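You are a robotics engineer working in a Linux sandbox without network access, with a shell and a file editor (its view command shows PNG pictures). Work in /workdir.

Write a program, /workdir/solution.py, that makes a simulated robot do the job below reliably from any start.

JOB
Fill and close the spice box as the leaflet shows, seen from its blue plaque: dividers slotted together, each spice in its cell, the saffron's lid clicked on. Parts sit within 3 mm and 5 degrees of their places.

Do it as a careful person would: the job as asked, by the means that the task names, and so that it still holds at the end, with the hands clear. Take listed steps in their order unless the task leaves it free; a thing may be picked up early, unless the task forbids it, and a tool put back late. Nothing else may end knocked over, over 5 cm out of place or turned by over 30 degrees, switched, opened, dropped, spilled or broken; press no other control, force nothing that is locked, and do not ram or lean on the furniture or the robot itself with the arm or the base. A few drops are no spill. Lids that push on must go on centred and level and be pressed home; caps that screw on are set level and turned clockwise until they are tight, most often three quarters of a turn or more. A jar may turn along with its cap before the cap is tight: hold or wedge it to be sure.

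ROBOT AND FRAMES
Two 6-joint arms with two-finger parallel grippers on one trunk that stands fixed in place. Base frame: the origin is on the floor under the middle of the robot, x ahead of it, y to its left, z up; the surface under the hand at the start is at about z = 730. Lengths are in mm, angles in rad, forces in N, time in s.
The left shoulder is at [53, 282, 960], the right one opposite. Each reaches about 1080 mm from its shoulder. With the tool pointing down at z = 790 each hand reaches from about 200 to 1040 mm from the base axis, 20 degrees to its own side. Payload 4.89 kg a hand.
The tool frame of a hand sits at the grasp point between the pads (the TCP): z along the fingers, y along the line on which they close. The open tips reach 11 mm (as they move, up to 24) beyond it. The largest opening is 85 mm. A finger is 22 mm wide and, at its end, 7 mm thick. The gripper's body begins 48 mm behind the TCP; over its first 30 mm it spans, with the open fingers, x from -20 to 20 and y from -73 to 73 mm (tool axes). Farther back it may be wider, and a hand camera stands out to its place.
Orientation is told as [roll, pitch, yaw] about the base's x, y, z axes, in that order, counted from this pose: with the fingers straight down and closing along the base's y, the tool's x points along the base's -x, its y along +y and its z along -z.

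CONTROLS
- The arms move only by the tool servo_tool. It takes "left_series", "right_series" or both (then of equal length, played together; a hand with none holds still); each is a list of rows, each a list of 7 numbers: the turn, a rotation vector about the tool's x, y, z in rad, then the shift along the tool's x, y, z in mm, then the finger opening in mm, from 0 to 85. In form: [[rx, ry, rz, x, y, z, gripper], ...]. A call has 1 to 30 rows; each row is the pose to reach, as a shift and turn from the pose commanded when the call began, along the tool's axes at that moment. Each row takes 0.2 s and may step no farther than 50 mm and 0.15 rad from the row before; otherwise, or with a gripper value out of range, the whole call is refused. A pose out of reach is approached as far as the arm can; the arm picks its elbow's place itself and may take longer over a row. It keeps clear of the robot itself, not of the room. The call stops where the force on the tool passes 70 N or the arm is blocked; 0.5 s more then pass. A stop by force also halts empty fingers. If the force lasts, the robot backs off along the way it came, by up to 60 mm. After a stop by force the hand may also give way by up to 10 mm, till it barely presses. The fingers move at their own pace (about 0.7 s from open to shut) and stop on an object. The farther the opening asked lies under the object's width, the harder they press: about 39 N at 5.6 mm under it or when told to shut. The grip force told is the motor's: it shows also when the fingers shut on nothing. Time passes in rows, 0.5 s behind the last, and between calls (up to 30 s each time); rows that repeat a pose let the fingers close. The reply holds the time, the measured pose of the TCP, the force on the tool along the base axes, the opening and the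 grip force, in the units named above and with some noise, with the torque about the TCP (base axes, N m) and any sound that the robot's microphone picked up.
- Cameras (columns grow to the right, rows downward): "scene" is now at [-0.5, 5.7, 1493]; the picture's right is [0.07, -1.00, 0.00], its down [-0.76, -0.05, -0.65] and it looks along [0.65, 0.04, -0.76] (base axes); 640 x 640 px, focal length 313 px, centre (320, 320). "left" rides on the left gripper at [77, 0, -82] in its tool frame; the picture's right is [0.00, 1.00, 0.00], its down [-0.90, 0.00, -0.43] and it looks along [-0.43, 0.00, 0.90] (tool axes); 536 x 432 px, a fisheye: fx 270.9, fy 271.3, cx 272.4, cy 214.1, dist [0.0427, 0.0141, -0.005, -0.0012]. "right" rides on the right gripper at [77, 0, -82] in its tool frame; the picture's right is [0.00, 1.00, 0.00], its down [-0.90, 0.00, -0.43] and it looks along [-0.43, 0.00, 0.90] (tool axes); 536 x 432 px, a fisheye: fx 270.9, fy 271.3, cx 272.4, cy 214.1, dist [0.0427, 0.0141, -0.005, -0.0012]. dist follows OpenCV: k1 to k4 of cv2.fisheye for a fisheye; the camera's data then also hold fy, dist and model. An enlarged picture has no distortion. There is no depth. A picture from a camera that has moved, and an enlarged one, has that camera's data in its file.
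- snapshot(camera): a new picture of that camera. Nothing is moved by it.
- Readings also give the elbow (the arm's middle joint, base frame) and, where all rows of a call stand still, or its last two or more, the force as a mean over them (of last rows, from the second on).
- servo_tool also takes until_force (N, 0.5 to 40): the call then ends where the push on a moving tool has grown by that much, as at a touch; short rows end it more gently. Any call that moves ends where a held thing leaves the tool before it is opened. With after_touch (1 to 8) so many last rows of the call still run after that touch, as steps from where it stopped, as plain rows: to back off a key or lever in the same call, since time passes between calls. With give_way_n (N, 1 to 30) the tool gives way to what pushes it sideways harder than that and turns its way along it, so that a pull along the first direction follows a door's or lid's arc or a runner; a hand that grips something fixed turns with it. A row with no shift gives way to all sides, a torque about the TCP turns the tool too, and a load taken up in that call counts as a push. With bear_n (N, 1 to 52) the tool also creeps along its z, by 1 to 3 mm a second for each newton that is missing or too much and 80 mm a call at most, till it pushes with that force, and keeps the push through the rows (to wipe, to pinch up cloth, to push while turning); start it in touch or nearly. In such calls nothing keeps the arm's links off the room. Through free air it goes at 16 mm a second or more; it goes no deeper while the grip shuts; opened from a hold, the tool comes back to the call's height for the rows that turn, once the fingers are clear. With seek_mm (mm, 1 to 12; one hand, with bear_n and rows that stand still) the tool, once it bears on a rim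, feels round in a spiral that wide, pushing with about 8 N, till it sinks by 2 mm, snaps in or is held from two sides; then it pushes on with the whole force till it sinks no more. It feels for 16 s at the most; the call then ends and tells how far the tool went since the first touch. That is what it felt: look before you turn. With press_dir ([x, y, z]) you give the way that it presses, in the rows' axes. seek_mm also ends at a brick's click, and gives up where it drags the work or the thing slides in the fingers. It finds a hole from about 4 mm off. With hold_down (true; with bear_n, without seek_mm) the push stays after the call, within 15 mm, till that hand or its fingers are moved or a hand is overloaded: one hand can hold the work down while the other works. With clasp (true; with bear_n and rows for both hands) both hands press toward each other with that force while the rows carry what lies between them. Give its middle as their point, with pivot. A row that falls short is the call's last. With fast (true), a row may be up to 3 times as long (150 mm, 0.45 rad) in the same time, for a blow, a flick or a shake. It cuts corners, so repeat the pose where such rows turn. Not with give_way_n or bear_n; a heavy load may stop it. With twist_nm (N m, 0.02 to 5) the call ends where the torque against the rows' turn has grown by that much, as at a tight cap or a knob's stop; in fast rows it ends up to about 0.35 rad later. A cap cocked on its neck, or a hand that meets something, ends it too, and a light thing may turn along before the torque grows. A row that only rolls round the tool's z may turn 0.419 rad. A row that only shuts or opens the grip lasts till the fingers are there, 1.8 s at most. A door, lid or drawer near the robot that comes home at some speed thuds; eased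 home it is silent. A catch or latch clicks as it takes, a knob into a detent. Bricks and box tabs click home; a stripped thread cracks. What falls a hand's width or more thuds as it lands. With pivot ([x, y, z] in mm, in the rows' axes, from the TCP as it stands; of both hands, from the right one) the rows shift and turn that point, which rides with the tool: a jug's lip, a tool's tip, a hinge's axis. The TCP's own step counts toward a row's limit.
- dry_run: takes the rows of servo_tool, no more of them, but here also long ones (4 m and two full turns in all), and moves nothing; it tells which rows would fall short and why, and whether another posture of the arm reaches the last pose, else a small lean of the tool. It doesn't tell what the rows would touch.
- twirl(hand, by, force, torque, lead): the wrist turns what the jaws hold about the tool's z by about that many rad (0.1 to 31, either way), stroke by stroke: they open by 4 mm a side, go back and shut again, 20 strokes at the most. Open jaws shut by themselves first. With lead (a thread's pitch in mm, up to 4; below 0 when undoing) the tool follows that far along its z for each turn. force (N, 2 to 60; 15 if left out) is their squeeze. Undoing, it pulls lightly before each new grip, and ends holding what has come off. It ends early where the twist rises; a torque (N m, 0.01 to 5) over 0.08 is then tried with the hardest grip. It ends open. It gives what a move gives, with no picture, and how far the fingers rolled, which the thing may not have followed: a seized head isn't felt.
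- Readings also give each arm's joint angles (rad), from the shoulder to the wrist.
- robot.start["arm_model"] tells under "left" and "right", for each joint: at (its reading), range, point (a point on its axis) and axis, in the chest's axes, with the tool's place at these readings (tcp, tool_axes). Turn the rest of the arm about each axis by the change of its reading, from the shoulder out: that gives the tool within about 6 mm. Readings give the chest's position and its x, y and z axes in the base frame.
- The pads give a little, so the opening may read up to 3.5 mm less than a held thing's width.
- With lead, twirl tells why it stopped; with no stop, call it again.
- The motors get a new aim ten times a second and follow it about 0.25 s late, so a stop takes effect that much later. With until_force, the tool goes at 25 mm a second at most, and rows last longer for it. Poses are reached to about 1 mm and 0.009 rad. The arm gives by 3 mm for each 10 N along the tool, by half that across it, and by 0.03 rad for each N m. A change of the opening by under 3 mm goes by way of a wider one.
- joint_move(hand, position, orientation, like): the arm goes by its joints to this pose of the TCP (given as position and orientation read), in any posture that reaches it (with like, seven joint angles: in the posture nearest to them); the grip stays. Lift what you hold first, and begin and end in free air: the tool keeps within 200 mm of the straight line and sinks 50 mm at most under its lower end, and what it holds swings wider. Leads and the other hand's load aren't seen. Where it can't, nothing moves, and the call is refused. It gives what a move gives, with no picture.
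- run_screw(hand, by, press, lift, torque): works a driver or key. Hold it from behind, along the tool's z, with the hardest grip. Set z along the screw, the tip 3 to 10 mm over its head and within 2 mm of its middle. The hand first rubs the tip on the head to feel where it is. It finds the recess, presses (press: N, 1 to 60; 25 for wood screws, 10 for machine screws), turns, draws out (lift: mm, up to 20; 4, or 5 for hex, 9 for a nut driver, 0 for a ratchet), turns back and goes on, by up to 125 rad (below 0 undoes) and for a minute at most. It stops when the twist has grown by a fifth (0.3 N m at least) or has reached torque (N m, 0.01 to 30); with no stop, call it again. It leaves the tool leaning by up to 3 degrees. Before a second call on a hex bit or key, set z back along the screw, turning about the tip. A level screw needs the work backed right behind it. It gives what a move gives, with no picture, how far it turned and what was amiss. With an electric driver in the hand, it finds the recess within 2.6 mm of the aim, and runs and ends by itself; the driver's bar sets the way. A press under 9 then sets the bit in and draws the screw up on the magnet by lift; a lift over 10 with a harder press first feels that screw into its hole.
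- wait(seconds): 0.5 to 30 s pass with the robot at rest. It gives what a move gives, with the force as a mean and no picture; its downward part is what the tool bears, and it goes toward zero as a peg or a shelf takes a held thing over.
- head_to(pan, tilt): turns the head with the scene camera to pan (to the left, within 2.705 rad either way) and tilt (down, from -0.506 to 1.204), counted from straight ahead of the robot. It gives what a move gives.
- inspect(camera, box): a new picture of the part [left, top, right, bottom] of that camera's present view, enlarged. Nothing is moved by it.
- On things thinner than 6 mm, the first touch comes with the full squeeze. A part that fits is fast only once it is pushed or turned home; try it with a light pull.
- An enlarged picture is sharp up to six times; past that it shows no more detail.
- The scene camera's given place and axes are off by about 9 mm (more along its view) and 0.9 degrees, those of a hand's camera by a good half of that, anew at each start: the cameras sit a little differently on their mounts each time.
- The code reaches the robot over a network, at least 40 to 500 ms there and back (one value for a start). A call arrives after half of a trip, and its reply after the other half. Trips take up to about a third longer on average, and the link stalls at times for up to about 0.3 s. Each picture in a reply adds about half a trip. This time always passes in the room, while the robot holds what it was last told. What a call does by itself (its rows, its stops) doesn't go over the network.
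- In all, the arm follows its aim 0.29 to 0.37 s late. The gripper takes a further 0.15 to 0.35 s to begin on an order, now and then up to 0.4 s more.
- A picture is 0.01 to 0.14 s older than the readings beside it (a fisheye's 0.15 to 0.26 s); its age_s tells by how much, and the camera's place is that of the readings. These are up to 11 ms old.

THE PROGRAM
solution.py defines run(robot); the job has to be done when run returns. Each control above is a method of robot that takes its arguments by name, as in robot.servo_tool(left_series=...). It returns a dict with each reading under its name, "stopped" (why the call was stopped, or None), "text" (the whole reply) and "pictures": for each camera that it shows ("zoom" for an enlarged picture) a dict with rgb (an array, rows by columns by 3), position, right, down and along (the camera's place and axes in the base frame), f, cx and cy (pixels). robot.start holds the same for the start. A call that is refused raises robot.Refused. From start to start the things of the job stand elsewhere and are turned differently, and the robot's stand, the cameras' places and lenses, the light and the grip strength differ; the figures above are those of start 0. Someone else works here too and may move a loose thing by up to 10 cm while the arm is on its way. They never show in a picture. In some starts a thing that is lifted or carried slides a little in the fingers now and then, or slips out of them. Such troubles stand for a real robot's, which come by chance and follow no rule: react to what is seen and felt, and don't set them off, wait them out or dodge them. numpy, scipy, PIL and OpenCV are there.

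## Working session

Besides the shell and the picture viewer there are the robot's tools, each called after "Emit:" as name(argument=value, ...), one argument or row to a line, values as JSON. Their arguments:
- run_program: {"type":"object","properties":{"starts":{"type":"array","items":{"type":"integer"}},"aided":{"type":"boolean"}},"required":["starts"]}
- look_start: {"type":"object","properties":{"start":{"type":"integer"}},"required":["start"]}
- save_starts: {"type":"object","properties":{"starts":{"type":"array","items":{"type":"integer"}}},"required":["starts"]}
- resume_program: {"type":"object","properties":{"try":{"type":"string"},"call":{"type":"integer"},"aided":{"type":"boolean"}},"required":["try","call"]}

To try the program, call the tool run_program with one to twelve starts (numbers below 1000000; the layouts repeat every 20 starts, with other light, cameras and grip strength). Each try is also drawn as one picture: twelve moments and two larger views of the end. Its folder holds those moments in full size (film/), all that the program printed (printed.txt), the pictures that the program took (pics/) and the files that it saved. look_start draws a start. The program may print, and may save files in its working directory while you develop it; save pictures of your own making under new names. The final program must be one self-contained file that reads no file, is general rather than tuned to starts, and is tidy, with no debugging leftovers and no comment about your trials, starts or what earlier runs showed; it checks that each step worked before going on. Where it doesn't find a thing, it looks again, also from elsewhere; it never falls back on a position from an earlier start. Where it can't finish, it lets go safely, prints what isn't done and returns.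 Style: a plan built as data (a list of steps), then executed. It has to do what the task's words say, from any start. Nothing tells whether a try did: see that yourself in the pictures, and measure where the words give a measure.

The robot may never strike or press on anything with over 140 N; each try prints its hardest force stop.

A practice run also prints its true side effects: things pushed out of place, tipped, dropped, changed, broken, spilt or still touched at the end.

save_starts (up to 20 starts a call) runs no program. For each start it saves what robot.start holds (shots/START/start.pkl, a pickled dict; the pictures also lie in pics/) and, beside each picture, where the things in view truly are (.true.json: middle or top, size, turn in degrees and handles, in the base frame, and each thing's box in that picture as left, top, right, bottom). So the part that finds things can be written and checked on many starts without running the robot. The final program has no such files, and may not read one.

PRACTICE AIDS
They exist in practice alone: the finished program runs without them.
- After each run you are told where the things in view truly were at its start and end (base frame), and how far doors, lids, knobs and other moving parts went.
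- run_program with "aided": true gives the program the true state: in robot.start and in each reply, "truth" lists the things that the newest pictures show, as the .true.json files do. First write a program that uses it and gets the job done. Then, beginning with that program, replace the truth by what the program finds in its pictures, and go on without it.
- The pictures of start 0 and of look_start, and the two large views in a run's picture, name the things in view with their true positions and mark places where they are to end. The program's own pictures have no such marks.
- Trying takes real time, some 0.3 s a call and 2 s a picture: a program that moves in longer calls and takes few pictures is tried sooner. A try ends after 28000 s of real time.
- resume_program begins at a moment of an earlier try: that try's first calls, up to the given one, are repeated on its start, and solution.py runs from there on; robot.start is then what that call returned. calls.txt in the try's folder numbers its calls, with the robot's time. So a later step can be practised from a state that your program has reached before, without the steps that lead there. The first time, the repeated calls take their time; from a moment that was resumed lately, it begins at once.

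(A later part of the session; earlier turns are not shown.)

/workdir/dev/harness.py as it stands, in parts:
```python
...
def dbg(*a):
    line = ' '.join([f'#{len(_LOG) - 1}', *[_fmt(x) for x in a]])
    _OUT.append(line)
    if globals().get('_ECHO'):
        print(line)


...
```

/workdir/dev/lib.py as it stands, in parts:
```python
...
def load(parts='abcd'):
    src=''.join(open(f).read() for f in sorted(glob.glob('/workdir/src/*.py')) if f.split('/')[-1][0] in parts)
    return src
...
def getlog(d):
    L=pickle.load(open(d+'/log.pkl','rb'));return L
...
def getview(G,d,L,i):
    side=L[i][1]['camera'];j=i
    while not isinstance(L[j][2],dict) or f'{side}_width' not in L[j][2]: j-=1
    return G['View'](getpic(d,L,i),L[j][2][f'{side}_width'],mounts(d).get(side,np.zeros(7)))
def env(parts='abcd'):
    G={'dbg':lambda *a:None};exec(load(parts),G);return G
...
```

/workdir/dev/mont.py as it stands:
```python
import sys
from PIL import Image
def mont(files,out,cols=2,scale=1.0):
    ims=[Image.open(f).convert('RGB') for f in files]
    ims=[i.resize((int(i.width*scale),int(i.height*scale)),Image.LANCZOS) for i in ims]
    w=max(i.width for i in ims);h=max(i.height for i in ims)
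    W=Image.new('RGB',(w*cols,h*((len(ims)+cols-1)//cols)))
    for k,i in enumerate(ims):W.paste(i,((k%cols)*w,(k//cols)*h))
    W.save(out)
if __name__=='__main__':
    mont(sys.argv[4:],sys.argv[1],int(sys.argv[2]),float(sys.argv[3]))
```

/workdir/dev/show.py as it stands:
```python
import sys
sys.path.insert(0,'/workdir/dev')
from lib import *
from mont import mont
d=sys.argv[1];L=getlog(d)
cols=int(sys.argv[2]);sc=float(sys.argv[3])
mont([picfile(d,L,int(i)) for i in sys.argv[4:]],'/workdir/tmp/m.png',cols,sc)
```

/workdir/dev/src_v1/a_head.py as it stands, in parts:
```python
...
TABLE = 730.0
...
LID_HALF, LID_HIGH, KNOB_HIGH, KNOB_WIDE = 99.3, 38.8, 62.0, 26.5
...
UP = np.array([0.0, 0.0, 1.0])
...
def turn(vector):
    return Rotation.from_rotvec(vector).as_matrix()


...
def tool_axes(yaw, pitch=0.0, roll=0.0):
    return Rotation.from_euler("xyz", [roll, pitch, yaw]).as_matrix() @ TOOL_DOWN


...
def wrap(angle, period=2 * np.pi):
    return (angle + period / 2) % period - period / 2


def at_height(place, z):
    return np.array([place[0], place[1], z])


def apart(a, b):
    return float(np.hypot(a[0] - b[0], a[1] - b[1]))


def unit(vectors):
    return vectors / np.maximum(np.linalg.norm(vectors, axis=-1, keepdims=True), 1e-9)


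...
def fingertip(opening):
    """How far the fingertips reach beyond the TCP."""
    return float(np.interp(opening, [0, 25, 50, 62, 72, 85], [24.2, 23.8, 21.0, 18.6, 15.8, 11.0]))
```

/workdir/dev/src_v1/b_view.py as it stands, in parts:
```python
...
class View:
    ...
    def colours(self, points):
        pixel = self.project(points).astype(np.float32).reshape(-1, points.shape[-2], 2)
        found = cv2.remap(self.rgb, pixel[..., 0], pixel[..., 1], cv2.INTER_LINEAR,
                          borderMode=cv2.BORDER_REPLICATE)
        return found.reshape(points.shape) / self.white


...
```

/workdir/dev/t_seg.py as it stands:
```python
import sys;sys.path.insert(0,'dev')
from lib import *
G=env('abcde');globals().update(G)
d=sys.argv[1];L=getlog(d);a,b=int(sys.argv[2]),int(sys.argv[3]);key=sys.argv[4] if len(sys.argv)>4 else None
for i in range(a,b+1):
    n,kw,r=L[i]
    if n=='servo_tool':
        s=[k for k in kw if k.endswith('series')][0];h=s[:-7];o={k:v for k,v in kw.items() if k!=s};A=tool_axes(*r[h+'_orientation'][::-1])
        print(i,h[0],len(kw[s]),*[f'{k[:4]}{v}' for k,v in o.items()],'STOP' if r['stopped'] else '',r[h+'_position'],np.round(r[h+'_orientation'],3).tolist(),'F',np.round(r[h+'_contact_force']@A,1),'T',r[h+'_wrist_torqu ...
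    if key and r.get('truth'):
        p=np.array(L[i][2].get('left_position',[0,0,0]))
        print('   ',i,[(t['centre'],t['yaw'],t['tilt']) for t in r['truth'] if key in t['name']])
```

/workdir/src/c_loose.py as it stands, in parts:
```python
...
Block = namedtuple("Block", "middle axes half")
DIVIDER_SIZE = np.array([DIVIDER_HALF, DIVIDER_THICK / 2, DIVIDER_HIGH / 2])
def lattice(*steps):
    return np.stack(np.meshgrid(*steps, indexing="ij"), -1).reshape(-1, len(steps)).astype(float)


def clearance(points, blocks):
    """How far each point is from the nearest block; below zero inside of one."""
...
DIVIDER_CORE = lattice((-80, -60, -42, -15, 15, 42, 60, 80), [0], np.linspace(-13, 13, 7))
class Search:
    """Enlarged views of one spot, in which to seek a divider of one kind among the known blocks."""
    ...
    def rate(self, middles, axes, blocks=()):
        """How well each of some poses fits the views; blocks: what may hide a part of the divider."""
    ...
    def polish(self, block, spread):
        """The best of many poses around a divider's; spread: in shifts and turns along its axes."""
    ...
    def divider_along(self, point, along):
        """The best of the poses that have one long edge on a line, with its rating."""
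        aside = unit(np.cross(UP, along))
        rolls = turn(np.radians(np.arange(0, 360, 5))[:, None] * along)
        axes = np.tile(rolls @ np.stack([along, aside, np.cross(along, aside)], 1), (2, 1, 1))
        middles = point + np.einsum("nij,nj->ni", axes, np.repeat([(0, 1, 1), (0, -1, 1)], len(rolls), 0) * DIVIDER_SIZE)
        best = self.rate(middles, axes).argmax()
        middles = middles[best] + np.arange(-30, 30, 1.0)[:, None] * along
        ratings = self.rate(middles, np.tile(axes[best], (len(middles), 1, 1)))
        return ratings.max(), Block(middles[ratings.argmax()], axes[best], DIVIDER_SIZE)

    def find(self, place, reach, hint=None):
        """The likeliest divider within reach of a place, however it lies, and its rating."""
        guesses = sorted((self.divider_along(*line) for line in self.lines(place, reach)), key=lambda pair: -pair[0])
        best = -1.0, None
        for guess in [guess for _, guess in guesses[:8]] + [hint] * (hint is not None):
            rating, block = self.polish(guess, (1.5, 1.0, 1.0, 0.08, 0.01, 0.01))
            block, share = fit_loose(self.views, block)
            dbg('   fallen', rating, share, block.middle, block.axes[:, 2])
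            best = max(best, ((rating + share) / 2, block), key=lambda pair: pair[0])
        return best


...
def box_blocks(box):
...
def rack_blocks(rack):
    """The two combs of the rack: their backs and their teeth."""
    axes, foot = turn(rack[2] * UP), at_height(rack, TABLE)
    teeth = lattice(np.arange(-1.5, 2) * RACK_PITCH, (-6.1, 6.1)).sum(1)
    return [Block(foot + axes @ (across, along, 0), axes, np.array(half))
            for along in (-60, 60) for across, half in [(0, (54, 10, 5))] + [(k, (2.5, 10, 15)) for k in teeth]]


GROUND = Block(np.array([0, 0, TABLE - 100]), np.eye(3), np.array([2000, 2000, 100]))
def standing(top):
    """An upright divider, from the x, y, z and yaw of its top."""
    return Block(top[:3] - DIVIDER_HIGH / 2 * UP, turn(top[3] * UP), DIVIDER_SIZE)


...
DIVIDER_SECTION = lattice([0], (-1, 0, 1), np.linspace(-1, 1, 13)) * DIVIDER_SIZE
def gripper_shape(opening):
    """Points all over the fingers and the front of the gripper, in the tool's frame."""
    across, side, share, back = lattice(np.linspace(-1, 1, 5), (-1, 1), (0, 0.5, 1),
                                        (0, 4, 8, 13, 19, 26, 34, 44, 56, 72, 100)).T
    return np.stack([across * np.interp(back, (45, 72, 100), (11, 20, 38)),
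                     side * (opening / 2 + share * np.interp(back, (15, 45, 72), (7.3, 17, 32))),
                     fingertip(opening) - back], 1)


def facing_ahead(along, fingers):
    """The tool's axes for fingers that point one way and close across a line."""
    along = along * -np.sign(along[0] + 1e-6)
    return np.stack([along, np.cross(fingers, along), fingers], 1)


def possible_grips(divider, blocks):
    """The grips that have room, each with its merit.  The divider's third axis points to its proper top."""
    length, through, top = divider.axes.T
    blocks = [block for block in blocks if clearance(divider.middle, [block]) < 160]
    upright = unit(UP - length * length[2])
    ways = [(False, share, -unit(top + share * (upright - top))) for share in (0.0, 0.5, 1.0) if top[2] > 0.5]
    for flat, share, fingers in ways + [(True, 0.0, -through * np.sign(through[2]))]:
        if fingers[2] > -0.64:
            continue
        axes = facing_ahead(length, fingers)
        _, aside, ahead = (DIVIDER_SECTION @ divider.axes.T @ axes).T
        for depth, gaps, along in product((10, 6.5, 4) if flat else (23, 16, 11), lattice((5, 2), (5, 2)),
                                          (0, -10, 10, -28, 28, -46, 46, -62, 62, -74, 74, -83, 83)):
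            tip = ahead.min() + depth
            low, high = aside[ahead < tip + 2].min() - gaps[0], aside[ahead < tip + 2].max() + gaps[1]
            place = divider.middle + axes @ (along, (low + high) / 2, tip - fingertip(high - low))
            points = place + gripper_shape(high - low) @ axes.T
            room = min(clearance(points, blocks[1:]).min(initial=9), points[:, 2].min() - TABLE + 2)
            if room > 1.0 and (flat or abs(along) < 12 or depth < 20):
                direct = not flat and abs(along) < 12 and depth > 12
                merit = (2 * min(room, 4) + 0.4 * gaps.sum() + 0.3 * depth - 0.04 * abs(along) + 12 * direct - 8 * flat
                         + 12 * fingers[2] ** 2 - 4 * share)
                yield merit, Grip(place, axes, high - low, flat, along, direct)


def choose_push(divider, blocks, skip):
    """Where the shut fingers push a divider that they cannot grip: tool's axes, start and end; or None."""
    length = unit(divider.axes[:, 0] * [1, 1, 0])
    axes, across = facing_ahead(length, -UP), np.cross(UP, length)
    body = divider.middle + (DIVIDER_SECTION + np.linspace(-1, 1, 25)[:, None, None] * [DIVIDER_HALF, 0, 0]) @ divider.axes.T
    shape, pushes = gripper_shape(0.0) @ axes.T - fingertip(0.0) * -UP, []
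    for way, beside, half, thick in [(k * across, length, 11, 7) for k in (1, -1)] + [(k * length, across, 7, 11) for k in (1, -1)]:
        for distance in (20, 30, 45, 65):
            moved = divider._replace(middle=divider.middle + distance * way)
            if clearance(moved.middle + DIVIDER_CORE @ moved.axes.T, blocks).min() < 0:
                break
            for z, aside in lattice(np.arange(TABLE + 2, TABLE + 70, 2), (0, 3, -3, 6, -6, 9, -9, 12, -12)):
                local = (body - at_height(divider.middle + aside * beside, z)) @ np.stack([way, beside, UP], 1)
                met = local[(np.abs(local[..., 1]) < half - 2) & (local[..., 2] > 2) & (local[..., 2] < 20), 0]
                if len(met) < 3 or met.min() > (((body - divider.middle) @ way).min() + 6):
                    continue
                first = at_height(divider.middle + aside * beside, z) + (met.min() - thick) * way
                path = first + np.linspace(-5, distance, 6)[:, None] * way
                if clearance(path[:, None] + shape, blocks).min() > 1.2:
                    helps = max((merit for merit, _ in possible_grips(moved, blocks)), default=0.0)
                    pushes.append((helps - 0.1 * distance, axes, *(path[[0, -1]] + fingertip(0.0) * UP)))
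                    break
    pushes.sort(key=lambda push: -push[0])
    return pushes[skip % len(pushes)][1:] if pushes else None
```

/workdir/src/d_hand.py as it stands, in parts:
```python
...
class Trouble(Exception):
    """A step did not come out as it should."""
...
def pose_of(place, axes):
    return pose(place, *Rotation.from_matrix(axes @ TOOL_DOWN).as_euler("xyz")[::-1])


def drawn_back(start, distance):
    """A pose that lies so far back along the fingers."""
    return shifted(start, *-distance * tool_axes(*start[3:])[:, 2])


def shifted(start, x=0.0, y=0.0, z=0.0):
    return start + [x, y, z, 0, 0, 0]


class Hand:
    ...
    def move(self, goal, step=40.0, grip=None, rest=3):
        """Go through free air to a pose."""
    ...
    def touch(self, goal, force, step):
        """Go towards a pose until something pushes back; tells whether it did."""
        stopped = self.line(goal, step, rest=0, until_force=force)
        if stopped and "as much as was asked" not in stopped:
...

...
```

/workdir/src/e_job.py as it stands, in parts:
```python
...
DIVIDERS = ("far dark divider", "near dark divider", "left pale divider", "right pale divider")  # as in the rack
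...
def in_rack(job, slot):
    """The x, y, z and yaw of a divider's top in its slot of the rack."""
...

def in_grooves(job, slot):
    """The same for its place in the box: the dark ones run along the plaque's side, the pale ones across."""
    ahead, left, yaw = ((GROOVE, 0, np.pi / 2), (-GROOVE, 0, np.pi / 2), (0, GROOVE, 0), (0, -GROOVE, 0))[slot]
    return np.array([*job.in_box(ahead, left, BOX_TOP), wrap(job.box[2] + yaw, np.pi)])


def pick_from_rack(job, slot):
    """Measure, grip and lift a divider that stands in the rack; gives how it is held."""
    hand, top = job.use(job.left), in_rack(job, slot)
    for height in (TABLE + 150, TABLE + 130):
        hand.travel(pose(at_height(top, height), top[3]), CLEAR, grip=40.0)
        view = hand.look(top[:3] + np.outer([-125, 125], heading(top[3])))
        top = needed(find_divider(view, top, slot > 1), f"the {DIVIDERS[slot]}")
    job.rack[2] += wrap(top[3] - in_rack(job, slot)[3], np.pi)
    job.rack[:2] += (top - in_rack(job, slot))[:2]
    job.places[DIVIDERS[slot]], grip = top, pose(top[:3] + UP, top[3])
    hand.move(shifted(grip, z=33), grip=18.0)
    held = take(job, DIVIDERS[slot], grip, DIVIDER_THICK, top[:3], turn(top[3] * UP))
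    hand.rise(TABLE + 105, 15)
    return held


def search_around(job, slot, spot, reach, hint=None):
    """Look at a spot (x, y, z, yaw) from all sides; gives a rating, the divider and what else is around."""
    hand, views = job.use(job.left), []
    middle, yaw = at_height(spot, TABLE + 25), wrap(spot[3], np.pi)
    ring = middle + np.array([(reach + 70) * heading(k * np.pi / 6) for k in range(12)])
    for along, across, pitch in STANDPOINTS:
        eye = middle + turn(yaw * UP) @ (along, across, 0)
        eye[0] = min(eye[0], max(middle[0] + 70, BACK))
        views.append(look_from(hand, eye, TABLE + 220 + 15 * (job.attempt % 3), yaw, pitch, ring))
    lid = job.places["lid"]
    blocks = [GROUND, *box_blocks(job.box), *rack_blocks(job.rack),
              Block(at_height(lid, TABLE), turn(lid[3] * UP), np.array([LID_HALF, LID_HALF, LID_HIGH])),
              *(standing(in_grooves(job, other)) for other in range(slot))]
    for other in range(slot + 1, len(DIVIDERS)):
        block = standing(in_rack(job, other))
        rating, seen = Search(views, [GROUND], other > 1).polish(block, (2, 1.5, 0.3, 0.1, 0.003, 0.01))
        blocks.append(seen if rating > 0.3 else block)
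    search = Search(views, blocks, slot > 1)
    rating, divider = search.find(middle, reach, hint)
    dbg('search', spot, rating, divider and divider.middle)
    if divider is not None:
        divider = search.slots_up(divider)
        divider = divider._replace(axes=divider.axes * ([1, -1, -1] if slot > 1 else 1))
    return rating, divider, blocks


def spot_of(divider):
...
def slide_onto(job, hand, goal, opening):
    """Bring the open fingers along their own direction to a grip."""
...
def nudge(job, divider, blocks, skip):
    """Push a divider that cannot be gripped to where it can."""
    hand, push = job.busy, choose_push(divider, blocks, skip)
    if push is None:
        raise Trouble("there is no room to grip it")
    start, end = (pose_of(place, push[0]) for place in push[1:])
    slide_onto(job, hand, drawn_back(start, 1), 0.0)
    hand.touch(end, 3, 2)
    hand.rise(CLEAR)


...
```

```bash
cd /workdir && grep -E "DROP|search|regrip|hand over|TROUBLE|CHECK|CRASH|CPU" runs/018_start23/dbg.txt | cut -c1-200
```

```text
#52 DROP far dark divider 0.78
#52 TROUBLE lost
#67 search [542.47 36.27 765.62 1.456] 0.77 [549.52 49.40 766.54]
#67 regrip far dark divider [549.52 49.40 766.54] [1.000 -0.0213 -0.0150] [549.39 35.55 777.58 1.545 -0.298 0.0157] 40.00 True 10 False
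#79 hand over [500.00 0.0000 920.00 0.353 -0.0057 -0.788] [516.58 -15.34 920.82] [570.18 1.150 924.04 0.350 0.0000 0.785]
#108 search [529.24 -67.77 797.00 -0.817] 0.72 [529.99 -69.35 783.25]
#108 regrip far dark divider [529.99 -69.35 783.25] [0.0045 0.0052 1.000] [530.06 -69.27 799.21 -0.814 -0.0007 -0.0068] 15.00 False 0 True
#136 CHECK divider 0.71
#148 DROP near dark divider 0.06
#148 TROUBLE lost
#163 search [494.99 168.64 765.87 1.295] 0.70 [481.95 215.89 749.08]
#173 search [481.95 215.89 749.08 1.209] 0.66 [482.15 215.84 748.85]
#193 search [482.15 215.84 748.85 1.205] 0.52 [476.00 196.84 748.38]
#203 search [476.00 196.84 748.38 1.202] 0.49 [475.44 197.24 750.32]
#213 search [468.76 234.31 765.00 1.205] 0.52 [475.57 197.09 749.38]
#223 search [475.57 197.09 749.38 1.203] 0.52 [475.42 197.30 750.27]
#233 search [544.32 -25.93 767.00 1.541] 0.47 [626.25 -30.91 744.90]
#243 search [626.25 -30.91 744.90 -1.605] 0.45 [625.13 -30.76 740.81]
#253 search [506.54 104.19 766.00 1.373] 0.50 [476.27 196.45 749.96]
#263 search [476.27 196.45 749.96 1.202] 0.49 [474.95 196.11 750.51]
#273 search [438.54 338.41 764.20 1.070] 0.25 [462.90 465.94 752.15]
#283 search [574.54 -130.03 767.80 1.675] 0.41 [607.03 -31.83 758.79]
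#294 search [607.03 -31.83 758.79 -1.602] 0.43 [592.41 -27.87 760.92]
#294 regrip near dark divider [475.42 197.30 750.27] [0.435 -0.169 0.885] [475.96 197.07 765.25 1.203 -0.0012 0.0000] 27.25 False 0 True
#298 TROUBLE the hand met something on its way down
#313 search [475.42 197.30 750.27 1.203] 0.55 [475.66 197.04 748.81]
#323 search [475.66 197.04 748.81 1.201] 0.47 [474.85 195.75 750.18]
#333 search [468.76 234.31 765.00 1.205] 0.54 [475.88 196.90 748.29]
#343 search [475.88 196.90 748.29 1.201] 0.50 [475.00 195.69 750.05]
#353 search [544.42 -26.24 767.00 1.541] 0.49 [616.16 -32.07 766.66]
#363 search [616.16 -32.07 766.66 -1.594] 0.45 [625.25 -31.22 741.76]
#373 search [506.59 104.03 766.00 1.373] 0.45 [475.73 196.68 752.14]
#383 search [475.73 196.68 752.14 1.200] 0.47 [478.21 196.53 748.16]
#393 search [438.50 338.54 764.20 1.070] 0.30 [490.94 232.22 749.03]
#403 search [574.68 -130.47 767.80 1.675] 0.44 [584.70 -23.20 745.06]
#414 search [584.70 -23.20 745.06 -1.617] 0.43 [619.53 -28.75 761.92]
#414 regrip near dark divider [475.00 195.69 750.05] [0.432 -0.164 0.887] [479.16 204.86 765.03 1.203 0.0034 0.0000] 27.14 False -10 True
#419 TROUBLE the hand met something on its way down
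#438 search [475.00 195.69 750.05 1.203] 0.53 [476.21 196.63 746.66]
#452 search [476.21 196.63 746.66 1.219] 0.46 [474.56 195.28 750.28]
#466 search [468.76 234.31 765.00 1.205] 0.55 [475.84 196.90 749.14]
#480 search [475.84 196.90 749.14 1.200] 0.46 [475.39 197.29 750.28]
#494 search [544.22 -26.20 767.00 1.540] 0.49 [615.98 -28.03 765.32]
#508 search [615.98 -28.03 765.32 -1.597] 0.43 [625.71 -30.98 742.33]
#522 search [506.49 104.06 766.00 1.373] 0.46 [476.28 196.39 747.24]
#536 search [476.28 196.39 747.24 1.200] 0.48 [474.85 195.63 750.25]
#550 search [438.58 338.52 764.20 1.070] 0.24 [548.53 380.04 749.01]
#564 search [574.40 -130.40 767.80 1.675] 0.40 [533.35 -22.03 740.89]
#579 search [533.35 -22.03 740.89 1.503] 0.38 [532.48 -24.95 742.82]
#579 regrip near dark divider [474.85 195.63 750.25] [0.435 -0.166 0.885] [473.45 185.51 772.53 1.203 0.0021 0.0000] 23.74 False 10 True
#585 TROUBLE the hand met something on its way down
#600 search [474.85 195.63 750.25 -1.939] 0.57 [476.64 196.71 747.97]
#610 search [476.64 196.71 747.97 1.206] 0.51 [475.40 197.30 750.34]
#620 search [468.76 234.31 765.00 1.205] 0.50 [475.69 197.30 749.82]
#630 search [475.69 197.30 749.82 1.203] 0.51 [475.34 197.30 750.28]
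#640 search [544.32 -26.29 767.00 1.540] 0.49 [615.94 -28.21 766.40]
#650 search [615.94 -28.21 766.40 -1.596] 0.45 [625.71 -31.10 741.12]
#660 search [506.54 104.01 766.00 1.372] 0.61 [476.88 196.32 748.73]
#670 search [476.88 196.32 748.73 1.203] 0.52 [475.51 197.35 749.96]
#680 search [438.54 338.56 764.20 1.070] 0.21 [462.26 464.41 752.94]
#690 search [574.55 -130.54 767.80 1.675] 0.40 [607.26 -31.79 759.12]
#701 search [607.26 -31.79 759.12 -1.598] 0.43 [625.00 -31.19 742.57]
#701 regrip near dark divider [475.51 197.35 749.96] [0.439 -0.171 0.882] [476.05 197.12 764.90 1.203 -0.0017 -0.0000] 27.37 False 0 True
#706 TROUBLE the hand met something on its way down
#721 search [475.51 197.35 749.96 1.203] 0.57 [475.71 197.17 749.20]
#731 search [475.71 197.17 749.20 1.200] 0.49 [475.02 195.91 749.91]
#741 search [468.76 234.31 765.00 1.205] 0.60 [476.81 196.29 747.94]
#751 search [476.81 196.29 747.94 1.205] 0.53 [475.49 197.22 749.62]
#761 search [544.46 -26.17 767.00 1.541] 0.51 [616.11 -28.14 767.16]
#771 search [616.11 -28.14 767.16 -1.594] 0.45 [591.72 -27.86 762.13]
#781 search [506.61 104.07 766.00 1.373] 0.49 [475.42 197.09 751.13]
#791 search [475.42 197.09 751.13 1.203] 0.51 [475.01 195.67 749.90]
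#801 search [438.48 338.51 764.20 1.070] 0.24 [462.31 464.93 753.68]
#811 search [574.74 -130.37 767.80 1.675] 0.43 [532.33 -22.17 740.92]
#822 search [532.33 -22.17 740.92 1.523] 0.38 [503.40 -22.01 740.20]
#822 regrip near dark divider [475.49 197.22 749.62] [0.432 -0.165 0.887] [479.64 206.37 764.62 1.202 0.0021 -0.0000] 27.15 False -10 True
#827 TROUBLE the hand met something on its way down
#846 search [475.49 197.22 749.62 1.202] 0.55 [477.08 196.26 747.87]
#860 search [477.08 196.26 747.87 1.205] 0.44 [475.36 197.15 750.67]
#874 search [468.76 234.31 765.00 1.205] 0.53 [476.03 197.11 748.94]
#888 search [476.03 197.11 748.94 1.200] 0.44 [476.20 196.88 747.95]
#902 search [544.27 -26.18 767.00 1.540] 0.45 [614.43 -26.87 756.04]
#916 search [614.43 -26.87 756.04 1.543] 0.46 [624.71 -30.93 740.94]
#930 search [506.51 104.07 766.00 1.373] 0.47 [474.46 193.39 752.28]
#944 search [474.46 193.39 752.28 1.204] 0.48 [475.39 197.10 750.42]
#958 search [438.56 338.51 764.20 1.070] 0.24 [462.15 465.71 752.31]
#972 search [574.47 -130.38 767.80 1.675] 0.36 [583.19 -30.17 753.33]
#987 search [583.19 -30.17 753.33 1.546] 0.46 [619.94 -28.57 763.55]
#987 regrip near dark divider [475.39 197.10 750.42] [0.431 -0.167 0.887] [458.70 124.20 770.70 1.203 -0.0010 0.481] 15.00 False 74 False
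#992 TROUBLE the hand met something on its way down
CPU 1864
```

```bash
cd /workdir && python3 dev/t_seg.py runs/018_start23 164 193 divider | grep -v "^[0-9]* l [0-9]* *\[.*\] *0$" | cut -c1-230 | tail -42; python3 dev/show.py runs/018_start23 4 0.55 165 167 169 171 173 197 199 201; sed -n '/^#173/,/^#184/p' runs/018_start23/dbg.txt | cut -c1-200 | tail -22
```

```text
    168 [([605.0, -28.0, 752.0], -92.0, 0), ([483.0, 215.0, 748.0], -111.0, 36), ([499.0, 223.0, 750.0], -111.0, 6), ([526.0, 212.0, 750.0], -111.0, 0)]
    169 [([605.0, -28.0, 752.0], -92.0, 0), ([483.0, 215.0, 748.0], -111.0, 36), ([499.0, 223.0, 750.0], -111.0, 6), ([526.0, 212.0, 750.0], -111.0, 0)]
170 l 8  [444.7, 302.8, 868.5] [-0.003, 0.194, 1.211] F [ 0.2  0.  -0.1] T [-0.01  0.04 -0.01] 85.2  0
    170 [([605.0, -28.0, 752.0], -92.0, 0), ([483.0, 215.0, 748.0], -111.0, 36), ([499.0, 223.0, 750.0], -111.0, 6), ([526.0, 212.0, 750.0], -111.0, 0)]
    171 [([605.0, -28.0, 752.0], -92.0, 0), ([483.0, 215.0, 748.0], -111.0, 36), ([499.0, 223.0, 750.0], -111.0, 6), ([526.0, 212.0, 750.0], -111.0, 0)]
172 l 8  [364.3, 268.0, 881.0] [-0.007, 0.0, 1.211] F [ 0.9 -1.   0. ] T [ 0.02  0.02 -0.01] 85.2  0
    172 [([605.0, -28.0, 752.0], -92.0, 0), ([483.0, 215.0, 748.0], -111.0, 36), ([499.0, 223.0, 750.0], -111.0, 6), ([526.0, 212.0, 750.0], -111.0, 0)]
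    173 [([605.0, -28.0, 752.0], -92.0, 0), ([483.0, 215.0, 748.0], -111.0, 36), ([499.0, 223.0, 750.0], -111.0, 6), ([526.0, 212.0, 750.0], -111.0, 0)]
174 l 10  [521.7, 312.6, 881.4] [-0.004, -0.005, 1.202] F [-0.2  0.7  0.6] T [ 0.02 -0.01 -0.  ] 0.1  32
    174 [([605.0, -28.0, 752.0], -92.0, 0), ([483.0, 215.0, 748.0], -111.0, 36), ([499.0, 223.0, 750.0], -111.0, 6), ([526.0, 212.0, 750.0], -111.0, 0)]
175 l 16 unti4  [521.2, 313.7, 807.4] [-0.004, -0.005, 1.202] F [-0.7  0.6  0.4] T [ 0.01 -0.01  0.01] 0.1  32
    175 [([605.0, -28.0, 752.0], -92.0, 0), ([483.0, 215.0, 748.0], -111.0, 36), ([499.0, 223.0, 750.0], -111.0, 6), ([526.0, 212.0, 750.0], -111.0, 0)]
176 l 2  [521.2, 313.8, 807.5] [-0.004, -0.005, 1.202] F [ 0.5  0.1 -0.4] T [-0.01 -0.06 -0.02] 0.1  32
    176 [([605.0, -28.0, 752.0], -92.0, 0), ([483.0, 215.0, 748.0], -111.0, 36), ([499.0, 223.0, 750.0], -111.0, 6), ([526.0, 212.0, 750.0], -111.0, 0)]
177 l 3  [521.2, 313.9, 807.5] [-0.007, 0.004, 1.211] F [-0.2 -0.7  0.6] T [-0.03  0.01 -0.04] 0.1  32
    177 [([605.0, -28.0, 752.0], -92.0, 0), ([483.0, 215.0, 748.0], -111.0, 36), ([499.0, 223.0, 750.0], -111.0, 6), ([526.0, 212.0, 750.0], -111.0, 0)]
178 l 3  [521.3, 314.8, 806.3] [0.004, -0.003, 1.203] F [-0.3  0.8 -0.2] T [ 0.04 -0.   -0.02] 0.1  32
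    178 [([605.0, -28.0, 752.0], -92.0, 0), ([483.0, 215.0, 748.0], -111.0, 36), ([499.0, 223.0, 750.0], -111.0, 6), ([526.0, 212.0, 750.0], -111.0, 0)]
179 l 18 unti2  [521.1, 314.8, 770.3] [0.004, -0.003, 1.203] F [-0.6  0.1 -0.1] T [ 0.02  0.   -0.01] 0.1  32
    179 [([605.0, -28.0, 752.0], -92.0, 0), ([484.0, 215.0, 748.0], -111.0, 38), ([500.0, 223.0, 750.0], -111.0, 9), ([526.0, 212.0, 750.0], -111.0, 0)]
180 l 14 unti3  [512.5, 290.2, 770.2] [-0.004, -0.007, 1.204] F [-0.  -0.3  1.8] T [ 0.    0.03 -0.05] 0.1  32
    180 [([605.0, -28.0, 752.0], -92.0, 0), ([478.0, 196.0, 748.0], -111.0, 38), ([495.0, 207.0, 750.0], -111.0, 9), ([522.0, 197.0, 750.0], -111.0, 0)]
181 l 6  [513.2, 290.3, 859.9] [-0.005, -0.007, 1.204] F [-0.3  0.3 -0.9] T [-0.04 -0.01 -0.02] 0.1  32
    181 [([605.0, -28.0, 752.0], -92.0, 0), ([478.0, 196.0, 748.0], -111.0, 38), ([495.0, 207.0, 750.0], -111.0, 9), ([522.0, 197.0, 750.0], -111.0, 0)]
182 l 15  [637.3, -28.0, 918.4] [0.002, 0.143, 0.002] F [ 0.1 -0.6  0.7] T [ 0.04 -0.01  0.01] 85.1  0
    182 [([605.0, -28.0, 752.0], -92.0, 0), ([478.0, 196.0, 748.0], -111.0, 38), ([495.0, 207.0, 750.0], -111.0, 9), ([522.0, 197.0, 750.0], -111.0, 0)]
    183 [([605.0, -28.0, 752.0], -92.0, 0), ([478.0, 196.0, 748.0], -111.0, 38), ([495.0, 207.0, 750.0], -111.0, 9), ([522.0, 197.0, 750.0], -111.0, 0)]
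184 l 15  [607.5, 175.3, 880.7] [-0.002, -0.003, 1.201] F [ 0.9  0.2 -0.2] T [-0.   -0.03 -0.01] 85.1  0
    184 [([605.0, -28.0, 752.0], -92.0, 0), ([478.0, 196.0, 748.0], -111.0, 38), ([495.0, 207.0, 750.0], -111.0, 9), ([522.0, 197.0, 750.0], -111.0, 0)]
    185 [([605.0, -28.0, 752.0], -92.0, 0), ([478.0, 196.0, 748.0], -111.0, 38), ([495.0, 207.0, 750.0], -111.0, 9), ([522.0, 197.0, 750.0], -111.0, 0)]
186 l 8  [567.9, 255.6, 868.5] [-0.003, 0.199, 1.204] F [ 0.1 -0.  -0.6] T [-0.01  0.    0.01] 85.1  0
    186 [([605.0, -28.0, 752.0], -92.0, 0), ([478.0, 196.0, 748.0], -111.0, 38), ([495.0, 207.0, 750.0], -111.0, 9), ([522.0, 197.0, 750.0], -111.0, 0)]
    187 [([605.0, -28.0, 752.0], -92.0, 0), ([478.0, 196.0, 748.0], -111.0, 38), ([495.0, 207.0, 750.0], -111.0, 9), ([522.0, 197.0, 750.0], -111.0, 0)]
188 l 8  [473.9, 193.2, 881.7] [-0.007, 0.002, 1.204] F [0.2 0.2 0.2] T [-0.01 -0.06  0.02] 85.1  0
    188 [([605.0, -28.0, 752.0], -92.0, 0), ([478.0, 196.0, 748.0], -111.0, 38), ([495.0, 207.0, 750.0], -111.0, 9), ([522.0, 197.0, 750.0], -111.0, 0)]
    189 [([605.0, -28.0, 752.0], -92.0, 0), ([478.0, 196.0, 748.0], -111.0, 38), ([495.0, 207.0, 750.0], -111.0, 9), ([522.0, 197.0, 750.0], -111.0, 0)]
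190 l 8  [446.1, 303.1, 868.0] [-0.007, 0.199, 1.202] F [-0.   0.4 -0.7] T [-0.01 -0.02 -0.03] 85.1  0
    190 [([605.0, -28.0, 752.0], -92.0, 0), ([478.0, 196.0, 748.0], -111.0, 38), ([495.0, 207.0, 750.0], -111.0, 9), ([522.0, 197.0, 750.0], -111.0, 0)]
    191 [([605.0, -28.0, 752.0], -92.0, 0), ([478.0, 196.0, 748.0], -111.0, 38), ([495.0, 207.0, 750.0], -111.0, 9), ([522.0, 197.0, 750.0], -111.0, 0)]
192 l 8  [364.7, 266.6, 880.2] [-0.007, -0.005, 1.204] F [ 0.7  0.2 -1.3] T [-0.02 -0.   -0.01] 85.1  0
    192 [([605.0, -28.0, 752.0], -92.0, 0), ([478.0, 196.0, 748.0], -111.0, 38), ([495.0, 207.0, 750.0], -111.0, 9), ([522.0, 197.0, 750.0], -111.0, 0)]
    193 [([605.0, -28.0, 752.0], -92.0, 0), ([478.0, 196.0, 748.0], -111.0, 38), ([495.0, 207.0, 750.0], -111.0, 9), ([522.0, 197.0, 750.0], -111.0, 0)]
#173    fallen 0.59 0.71 [482.17 215.84 748.79] [-0.528 0.197 -0.826]
#173    fallen 0.50 0.66 [482.13 215.86 748.94] [-0.526 0.199 -0.827]
#173    fallen 0.50 0.71 [482.16 215.85 748.83] [-0.528 0.198 -0.826]
#173    fallen 0.52 0.72 [482.15 215.84 748.85] [0.529 -0.198 0.825]
#173    fallen 0.38 0.54 [480.04 215.19 750.47] [-0.408 0.152 -0.900]
#173    fallen 0.33 0.42 [479.52 214.71 752.58] [-0.448 0.173 -0.877]
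#173    fallen 0.43 0.52 [481.68 215.07 749.55] [-0.516 0.196 -0.834]
#173    fallen 0.33 0.43 [481.63 213.78 755.45] [-0.519 0.200 -0.831]
#173    fallen 0.59 0.72 [482.15 215.84 748.85] [0.529 -0.198 0.825]
#173 search [481.95 215.89 749.08 1.209] 0.66 [482.15 215.84 748.85]
#173    slots [0.229 0.0282]
#174    play left 10 {} None [520.72 312.43 882.44 1.202 -0.0050 -0.0040] -0.60 -0.01 0.10 
#175    play left 16 {'until_force': 4} None [520.22 313.53 808.44 1.202 -0.0050 -0.0040] -0.40 -0.01 0.10 
#176    play left 2 {} None [520.22 313.63 808.54 1.202 -0.0050 -0.0040] 0.40 -0.06 0.10 
#177    play left 3 {} None [520.22 313.73 808.54 1.211 0.0040 -0.0070] -0.60 0.01 0.10 
#178    play left 3 {} None [520.32 314.63 807.34 1.203 -0.0030 0.0040] 0.20 -0.00 0.10 
#179    play left 18 {'until_force': 2} None [520.12 314.63 771.34 1.203 -0.0030 0.0040] 0.10 0.00 0.10 
#180    play left 14 {'until_force': 3} None [511.52 290.03 771.24 1.204 -0.0070 -0.0040] -1.80 0.03 0.10 
#181    play left 6 {} None [512.22 290.13 860.94 1.204 -0.0070 -0.0050] 0.90 -0.01 0.10 
#182    play left 15 {} None [636.32 -28.17 919.44 0.0020 0.143 0.0020] -0.70 -0.01 85.10 
#183    square [573.71 -26.81 -0.0301] 1.00 58
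#184    play left 15 {} None [606.53 175.20 881.74 1.201 -0.0030 -0.0020] 0.20 -0.03 85.10 
```

View /workdir/tmp/m.png

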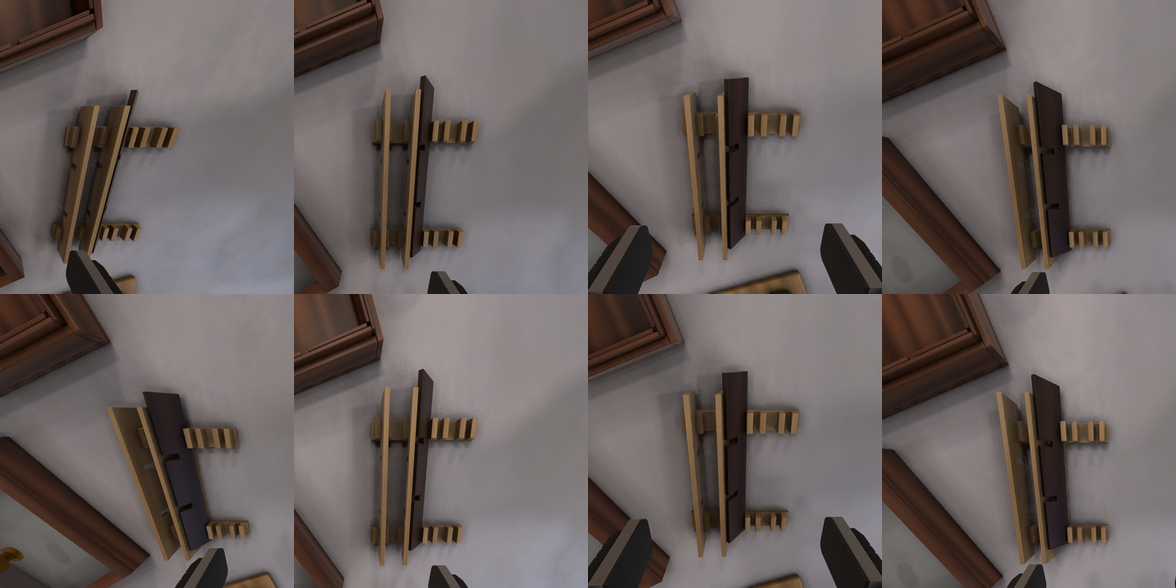

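```bash
cd /workdir && cat > dev/t_finger.py <<'EOF'
import sys;sys.path.insert(0,'dev')
from lib import *
G=env('abcde');globals().update(G)
d='runs/018_start23';L=getlog(d)
out=[]
seen=set()
for i,(n,kw,r) in enumerate(L):
    if n=='snapshot' and kw['camera']=='left' and i>30:
        v=getview(G,d,L,i);k=round(v.opening/10)
        if k in seen: continue
        seen.add(k)
        y,z=np.meshgrid(np.arange(-80,80,0.2),np.arange(30,-50,-0.2))
        P=v.tool_at+np.stack([11+0*y,y,z],-1)@v.tool_axes.T
        im=np.clip(255*np.sqrt(np.clip(v.colours(P),0,None)),0,255).astype(np.uint8)[...,::-1].copy()
        back=np.array([0,15,45,72]);t=np.array([7.3,7.3,17,32])
        for s in(1,-1):
            pts=np.stack([(s*(v.opening/2+t)+80)/0.2,(30-(fingertip(v.opening)-back))/0.2],1).astype(np.int32)
            cv2.polylines(im,[pts],False,(0,0,255),1)
            pts=np.stack([(s*(v.opening/2+0*t)+80)/0.2,(30-(fingertip(v.opening)-back))/0.2],1).astype(np.int32)
            cv2.polylines(im,[pts],False,(0,255,0),1)
        out.append(im);print(i,v.opening)
cv2.imwrite('tmp/m.png',np.vstack(out))
EOF
python3 dev/t_finger.py
```

```text
33 85.1
57 84.7
119 5.0
```

View /workdir/tmp/m.png

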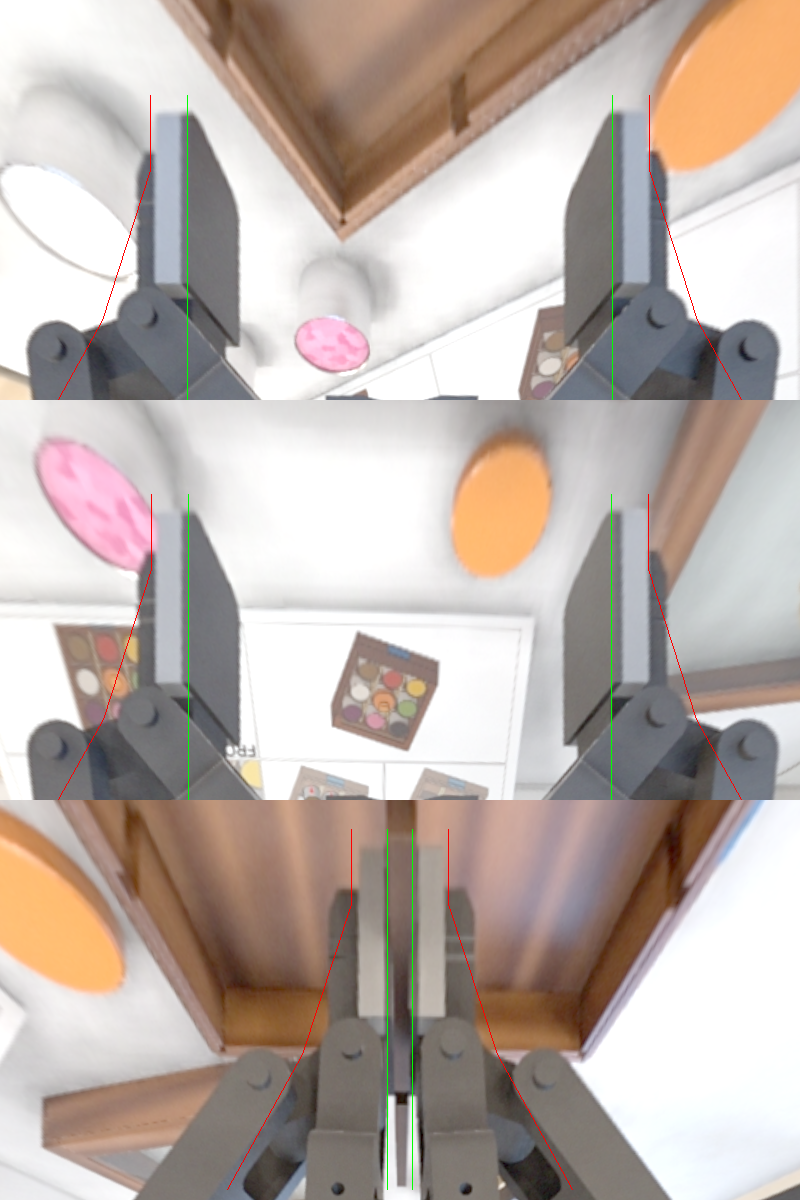

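```bash
cd /workdir && python3 - <<'EOF'
def rep(a,b):
    global s
    assert s.count(a)==1,a
    s=s.replace(a,b)
p='src/c_loose.py';s=open(p).read()
rep('''                                        (0, 4, 8, 13, 19, 26, 34, 44, 56, 72, 100)).T
    return np.stack([across * np.interp(back, (45, 72, 100), (11, 20, 38)),
                     side * (opening / 2 + share * np.interp(back, (15, 45, 72), (7.3, 17, 32))),
                     fingertip(opening) - back], 1)
''','''                                        (0, 4, 8, 11, 17, 22, 28, 34, 41, 45, 56, 72, 100)).T
    thick = np.interp(back, (8, 11, 17, 41, 45, 72), (7.3, 11, 13.3, 14, 28, 44))
    return np.stack([across * np.interp(back, (41, 45, 72, 100), (11, 15, 20, 38)),
                     side * (opening / 2 + share * thick), fingertip(opening) - back], 1)
''')
rep('''(0, -10, 10, -28, 28, -46, 46, -62, 62, -74, 74, -83, 83)):''','''lattice((0, 10, 28, 46, 62, 74, 83, 88, 93), (-1, 1)).prod(1)[1:]):''')
rep('''        best = self.rate(middles, axes).argmax()
        middles = middles[best] + np.arange(-30, 30, 1.0)[:, None] * along
        ratings = self.rate(middles, np.tile(axes[best], (len(middles), 1, 1)))
        return ratings.max(), Block(middles[ratings.argmax()], axes[best], DIVIDER_SIZE)
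''','''        best = self.rate(middles, axes).argmax()
        return self.slide(Block(middles[best], axes[best], DIVIDER_SIZE))

    def slide(self, block):
        """The best of a divider's poses when shifted along its length, with its rating."""
        middles = block.middle + np.arange(-30, 30, 1.0)[:, None] * block.axes[:, 0]
        ratings = self.rate(middles, np.tile(block.axes, (len(middles), 1, 1)))
        return ratings.max(), block._replace(middle=middles[ratings.argmax()])

    def follow(self, block):
        """A divider that has stayed nearly upright and near its place, with its rating."""
        spread = (2, 1.5, 0.3, 0.1, 0.003, 0.01)
        stayed = self.polish(block, spread)
        slid = self.polish(self.slide(stayed[1])[1], spread)
        return slid if slid[0] > stayed[0] + 0.03 else stayed
''')
a=s.index('def choose_push');
s=s[:a]+'''def possible_pushes(divider, blocks):
    """How the shut fingers can push a divider to where it is easier to grip: merit, tool's axes, start and end."""
    blocks = [block for block in blocks if clearance(divider.middle, [block]) < 200]
    length = unit(divider.axes[:, 0] * [1, 1, 0])
    axes, across = facing_ahead(length, -UP), np.cross(UP, length)
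    body = (DIVIDER_SECTION + lattice(np.linspace(-1, 1, 25), [0], [0])[:, None] * DIVIDER_SIZE) @ divider.axes.T
    shape = gripper_shape(0.0) @ axes.T + fingertip(0.0) * UP
    for sign, (way, beside, half, front) in product((1, -1), ((across, length, 9, 7), (length, across, 5, 11))):
        local = body.reshape(-1, 3) @ np.stack([sign * way, beside, UP], 1)
        firsts = []
        for z, aside in lattice(np.arange(TABLE + 1.5, TABLE + 70, 2) - divider.middle[2], np.arange(-12, 13, 3)):
            met = local[(np.abs(local[:, 1] - aside) < half) & (np.abs(local[:, 2] - z - 11) < 9), 0]
            if len(met) >= 3 and met.min() < local[:, 0].min() + 6:
                firsts.append(divider.middle + z * UP + aside * beside + (met.min() - front) * sign * way)
        for distance in (15, 20, 30, 45, 65):
            moved = divider._replace(middle=divider.middle + distance * sign * way)
            if not firsts or clearance(moved.middle + DIVIDER_CORE @ moved.axes.T, blocks).min() < 0:
                break
            paths = np.array(firsts)[:, None] + np.linspace(front - 16, distance, 6)[:, None] * sign * way
            rooms = np.array([min(clearance(path[:, None] + shape, blocks[1:]).min(), 4.0) for path in paths])
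            best = (rooms - 0.01 * np.linalg.norm(paths[:, 0] - at_height(divider.middle, TABLE - 200), axis=1)).argmax()
            if rooms[best] > 1.0:
                helps = max((merit for merit, _ in possible_grips(moved, blocks)), default=0.0)
                yield helps + 3 * rooms[best] - 0.1 * distance, axes, *(paths[best, [0, -1]] + fingertip(0.0) * UP)
'''
open(p,'w').write(s)

p='src/e_job.py';s=open(p).read()
rep('''    hand, push = job.busy, choose_push(divider, blocks, skip)
    if push is None:
        raise Trouble("there is no room to grip it")
    start, end = (pose_of(place, push[0]) for place in push[1:])
    slide_onto(job, hand, drawn_back(start, 1), 0.0)
    hand.touch(end, 3, 2)
''','''    hand, pushes = job.busy, sorted(possible_pushes(divider, blocks), key=lambda push: -push[0])
    if not pushes:
        raise Trouble("there is no room to grip it")
    _, axes, start, end = pushes[skip % len(pushes)]
    dbg('push', start, end)
    slide_onto(job, hand, pose_of(start + UP, axes), 0.0)
    hand.touch(shifted(hand.aim, *end - start), 3, 2)
    hand.move(shifted(hand.aim, *3 * unit(start - end)), 10, rest=0)
''')
rep('''    job.rack[2] += wrap(top[3] - in_rack(job, slot)[3], np.pi)
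    job.rack[:2] += (top - in_rack(job, slot))[:2]
''','''    follow_rack(job, slot, top)
''')
rep('''def in_grooves(job, slot):''','''def follow_rack(job, slot, top):
    """Correct the rack's place by a divider that has been measured in it."""
    job.rack[2] += wrap(top[3] - in_rack(job, slot)[3], np.pi)
    job.rack[:2] += (top - in_rack(job, slot))[:2]


def in_grooves(job, slot):''')
rep('''    """The same for its place in the box:''','''    """The x, y, z and yaw of its top in the box:''')
a=s.index('    lid = job.places["lid"]\n    blocks = [GROUND');b=s.index('    search = Search(views, blocks')
s=s[:a]+'''    lid, others = job.places["lid"], [standing(in_grooves(job, other)) for other in range(slot)]
    for other in range(len(DIVIDERS) - 1, slot, -1):
        expected = standing(in_rack(job, other))
        rating, seen = Search(views, [GROUND], other > 1).follow(expected)
        dbg('   neighbour', other, rating, seen.middle - expected.middle, seen.axes[:, 2])
        others.append(seen if rating > 0.3 else expected)
        if other == len(DIVIDERS) - 1 and rating > 0.5 and apart(seen.middle, expected.middle) > 4:
            follow_rack(job, other, spot_of(seen))
    blocks = [GROUND, *box_blocks(job.box), *rack_blocks(job.rack), *others,
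              Block(at_height(lid, TABLE), turn(lid[3] * UP), np.array([LID_HALF, LID_HALF, LID_HIGH]))]
'''+s[b:]
open(p,'w').write(s)
EOF
cat > dev/t_grips.py <<'EOF'
import sys;sys.path.insert(0,'dev')
from t_fall import *
for n,c in enumerate(C):
    b,B=pickle.load(open(f'tmp/fall{n}.pkl','rb'));b=Block(*b);B=[Block(*x) for x in B]
    if c['slot']>1: b=b._replace(axes=b.axes*[1,-1,-1])
    t0=time.process_time()
    g=max(possible_grips(b,B),key=lambda p:p[0],default=None)
    if g: print(n,c['t']['tilt'],'merit %.0f'%g[0],'flat' if g[1].flat else 'edge',g[1].along,'open %.0f'%g[1].opening,'tilt %.0f'%np.degrees(np.arccos(-g[1].axes[2,2])),'tip %.1f'%((g[1].place-b.middle)@g[1].axes[:,2]+fingertip(g[1].opening)),'%.1fs'%(time.process_time()-t0))
    else:
        for p in sorted(possible_pushes(b,B),key=lambda p:-p[0])[:3]: print(n,c['t']['tilt'],'PUSH %.0f'%p[0],(p[2]-b.middle)@turn(np.arctan2(b.axes[1,0],b.axes[0,0])*UP),p[2][2]-24.2,(p[3]-p[2])@b.axes,'%.1fs'%(time.process_time()-t0))
        print(n,'end')
EOF
python3 dev/t_grips.py
```

```text
0 94 merit 19 flat 0.0 open 40 tilt 12 tip 7.5 0.3s
1 35 PUSH 32 [-105.69    0.     32.29] 757.5 [20.   -0.09 -0.13] 34.0s
1 35 PUSH 32 [105.71   9.     6.29] 731.5 [-20.     0.09   0.13] 34.0s
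1 35 PUSH 32 [-105.69    0.     32.29] 757.5 [25.   -0.11 -0.16] 34.0s
1 end
2 0 merit 43 edge 0.0 open 15 tilt 0 tip 8.0 1.4s
3 90 merit 19 flat 10.0 open 40 tilt 1 tip 7.5 0.6s
4 90 merit 18 flat 0.0 open 37 tilt 3 tip 7.5 0.4s
5 16 merit 42 edge 0.0 open 15 tilt 16 tip 8.0 1.0s
6 89 merit 18 flat 28.0 open 40 tilt 10 tip 7.5 0.7s
7 89 merit 19 flat 0.0 open 40 tilt 11 tip 7.5 0.4s
8 5 merit 25 edge 93.0 open 15 tilt 4 tip 1.0 2.0s
9 90 merit 17 flat 0.0 open 40 tilt 0 tip 1.5 0.5s
10 11 merit 42 edge 0.0 open 15 tilt 11 tip 8.0 0.7s
11 0 merit 43 edge 0.0 open 15 tilt 1 tip 8.0 2.0s
12 10 merit 40 edge 0.0 open 22 tilt 19 tip 7.9 1.1s
13 5 merit 43 edge 0.0 open 15 tilt 5 tip 8.0 2.0s
14 94 merit 19 flat 0.0 open 40 tilt 11 tip 7.5 0.4s
15 0 merit 43 edge 0.0 open 15 tilt 1 tip 8.0 2.1s
16 68 merit 15 flat 10.0 open 40 tilt 26 tip 4.0 1.1s
17 12 merit 42 edge 0.0 open 15 tilt 12 tip 8.0 1.9s
18 10 merit 43 edge 0.0 open 15 tilt 10 tip 8.0 1.1s
19 5 merit 43 edge 0.0 open 15 tilt 5 tip 8.0 1.9s
20 86 merit 18 flat 10.0 open 40 tilt 9 tip 7.5 0.4s
21 93 merit 18 flat -10.0 open 40 tilt 13 tip 7.5 0.6s
22 11 merit 42 edge 0.0 open 15 tilt 11 tip 8.0 1.3s
23 90 merit 15 flat -46.0 open 40 tilt 0 tip 1.5 0.6s
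24 90 merit 18 flat 0.0 open 40 tilt 2 tip 4.0 0.6s
25 0 merit 42 edge -10.0 open 15 tilt 0 tip 8.0 1.4s
26 90 merit 15 flat 93.0 open 40 tilt 0 tip 7.5 0.5s
27 41 merit 22 edge -93.0 open 21 tilt 20 tip 1.0 1.7s
28 89 merit 18 flat 0.0 open 40 tilt 15 tip 7.5 0.3s
29 0 merit 43 edge 0.0 open 15 tilt 0 tip 8.0 1.0s
30 90 merit 16 flat 10.0 open 40 tilt 1 tip 1.5 0.5s
31 13 merit 42 edge 0.0 open 15 tilt 13 tip 8.0 1.5s
32 8 merit 25 edge 93.0 open 15 tilt 8 tip 1.0 1.9s
33 90 merit 19 flat 0.0 open 40 tilt 1 tip 7.5 0.4s
```

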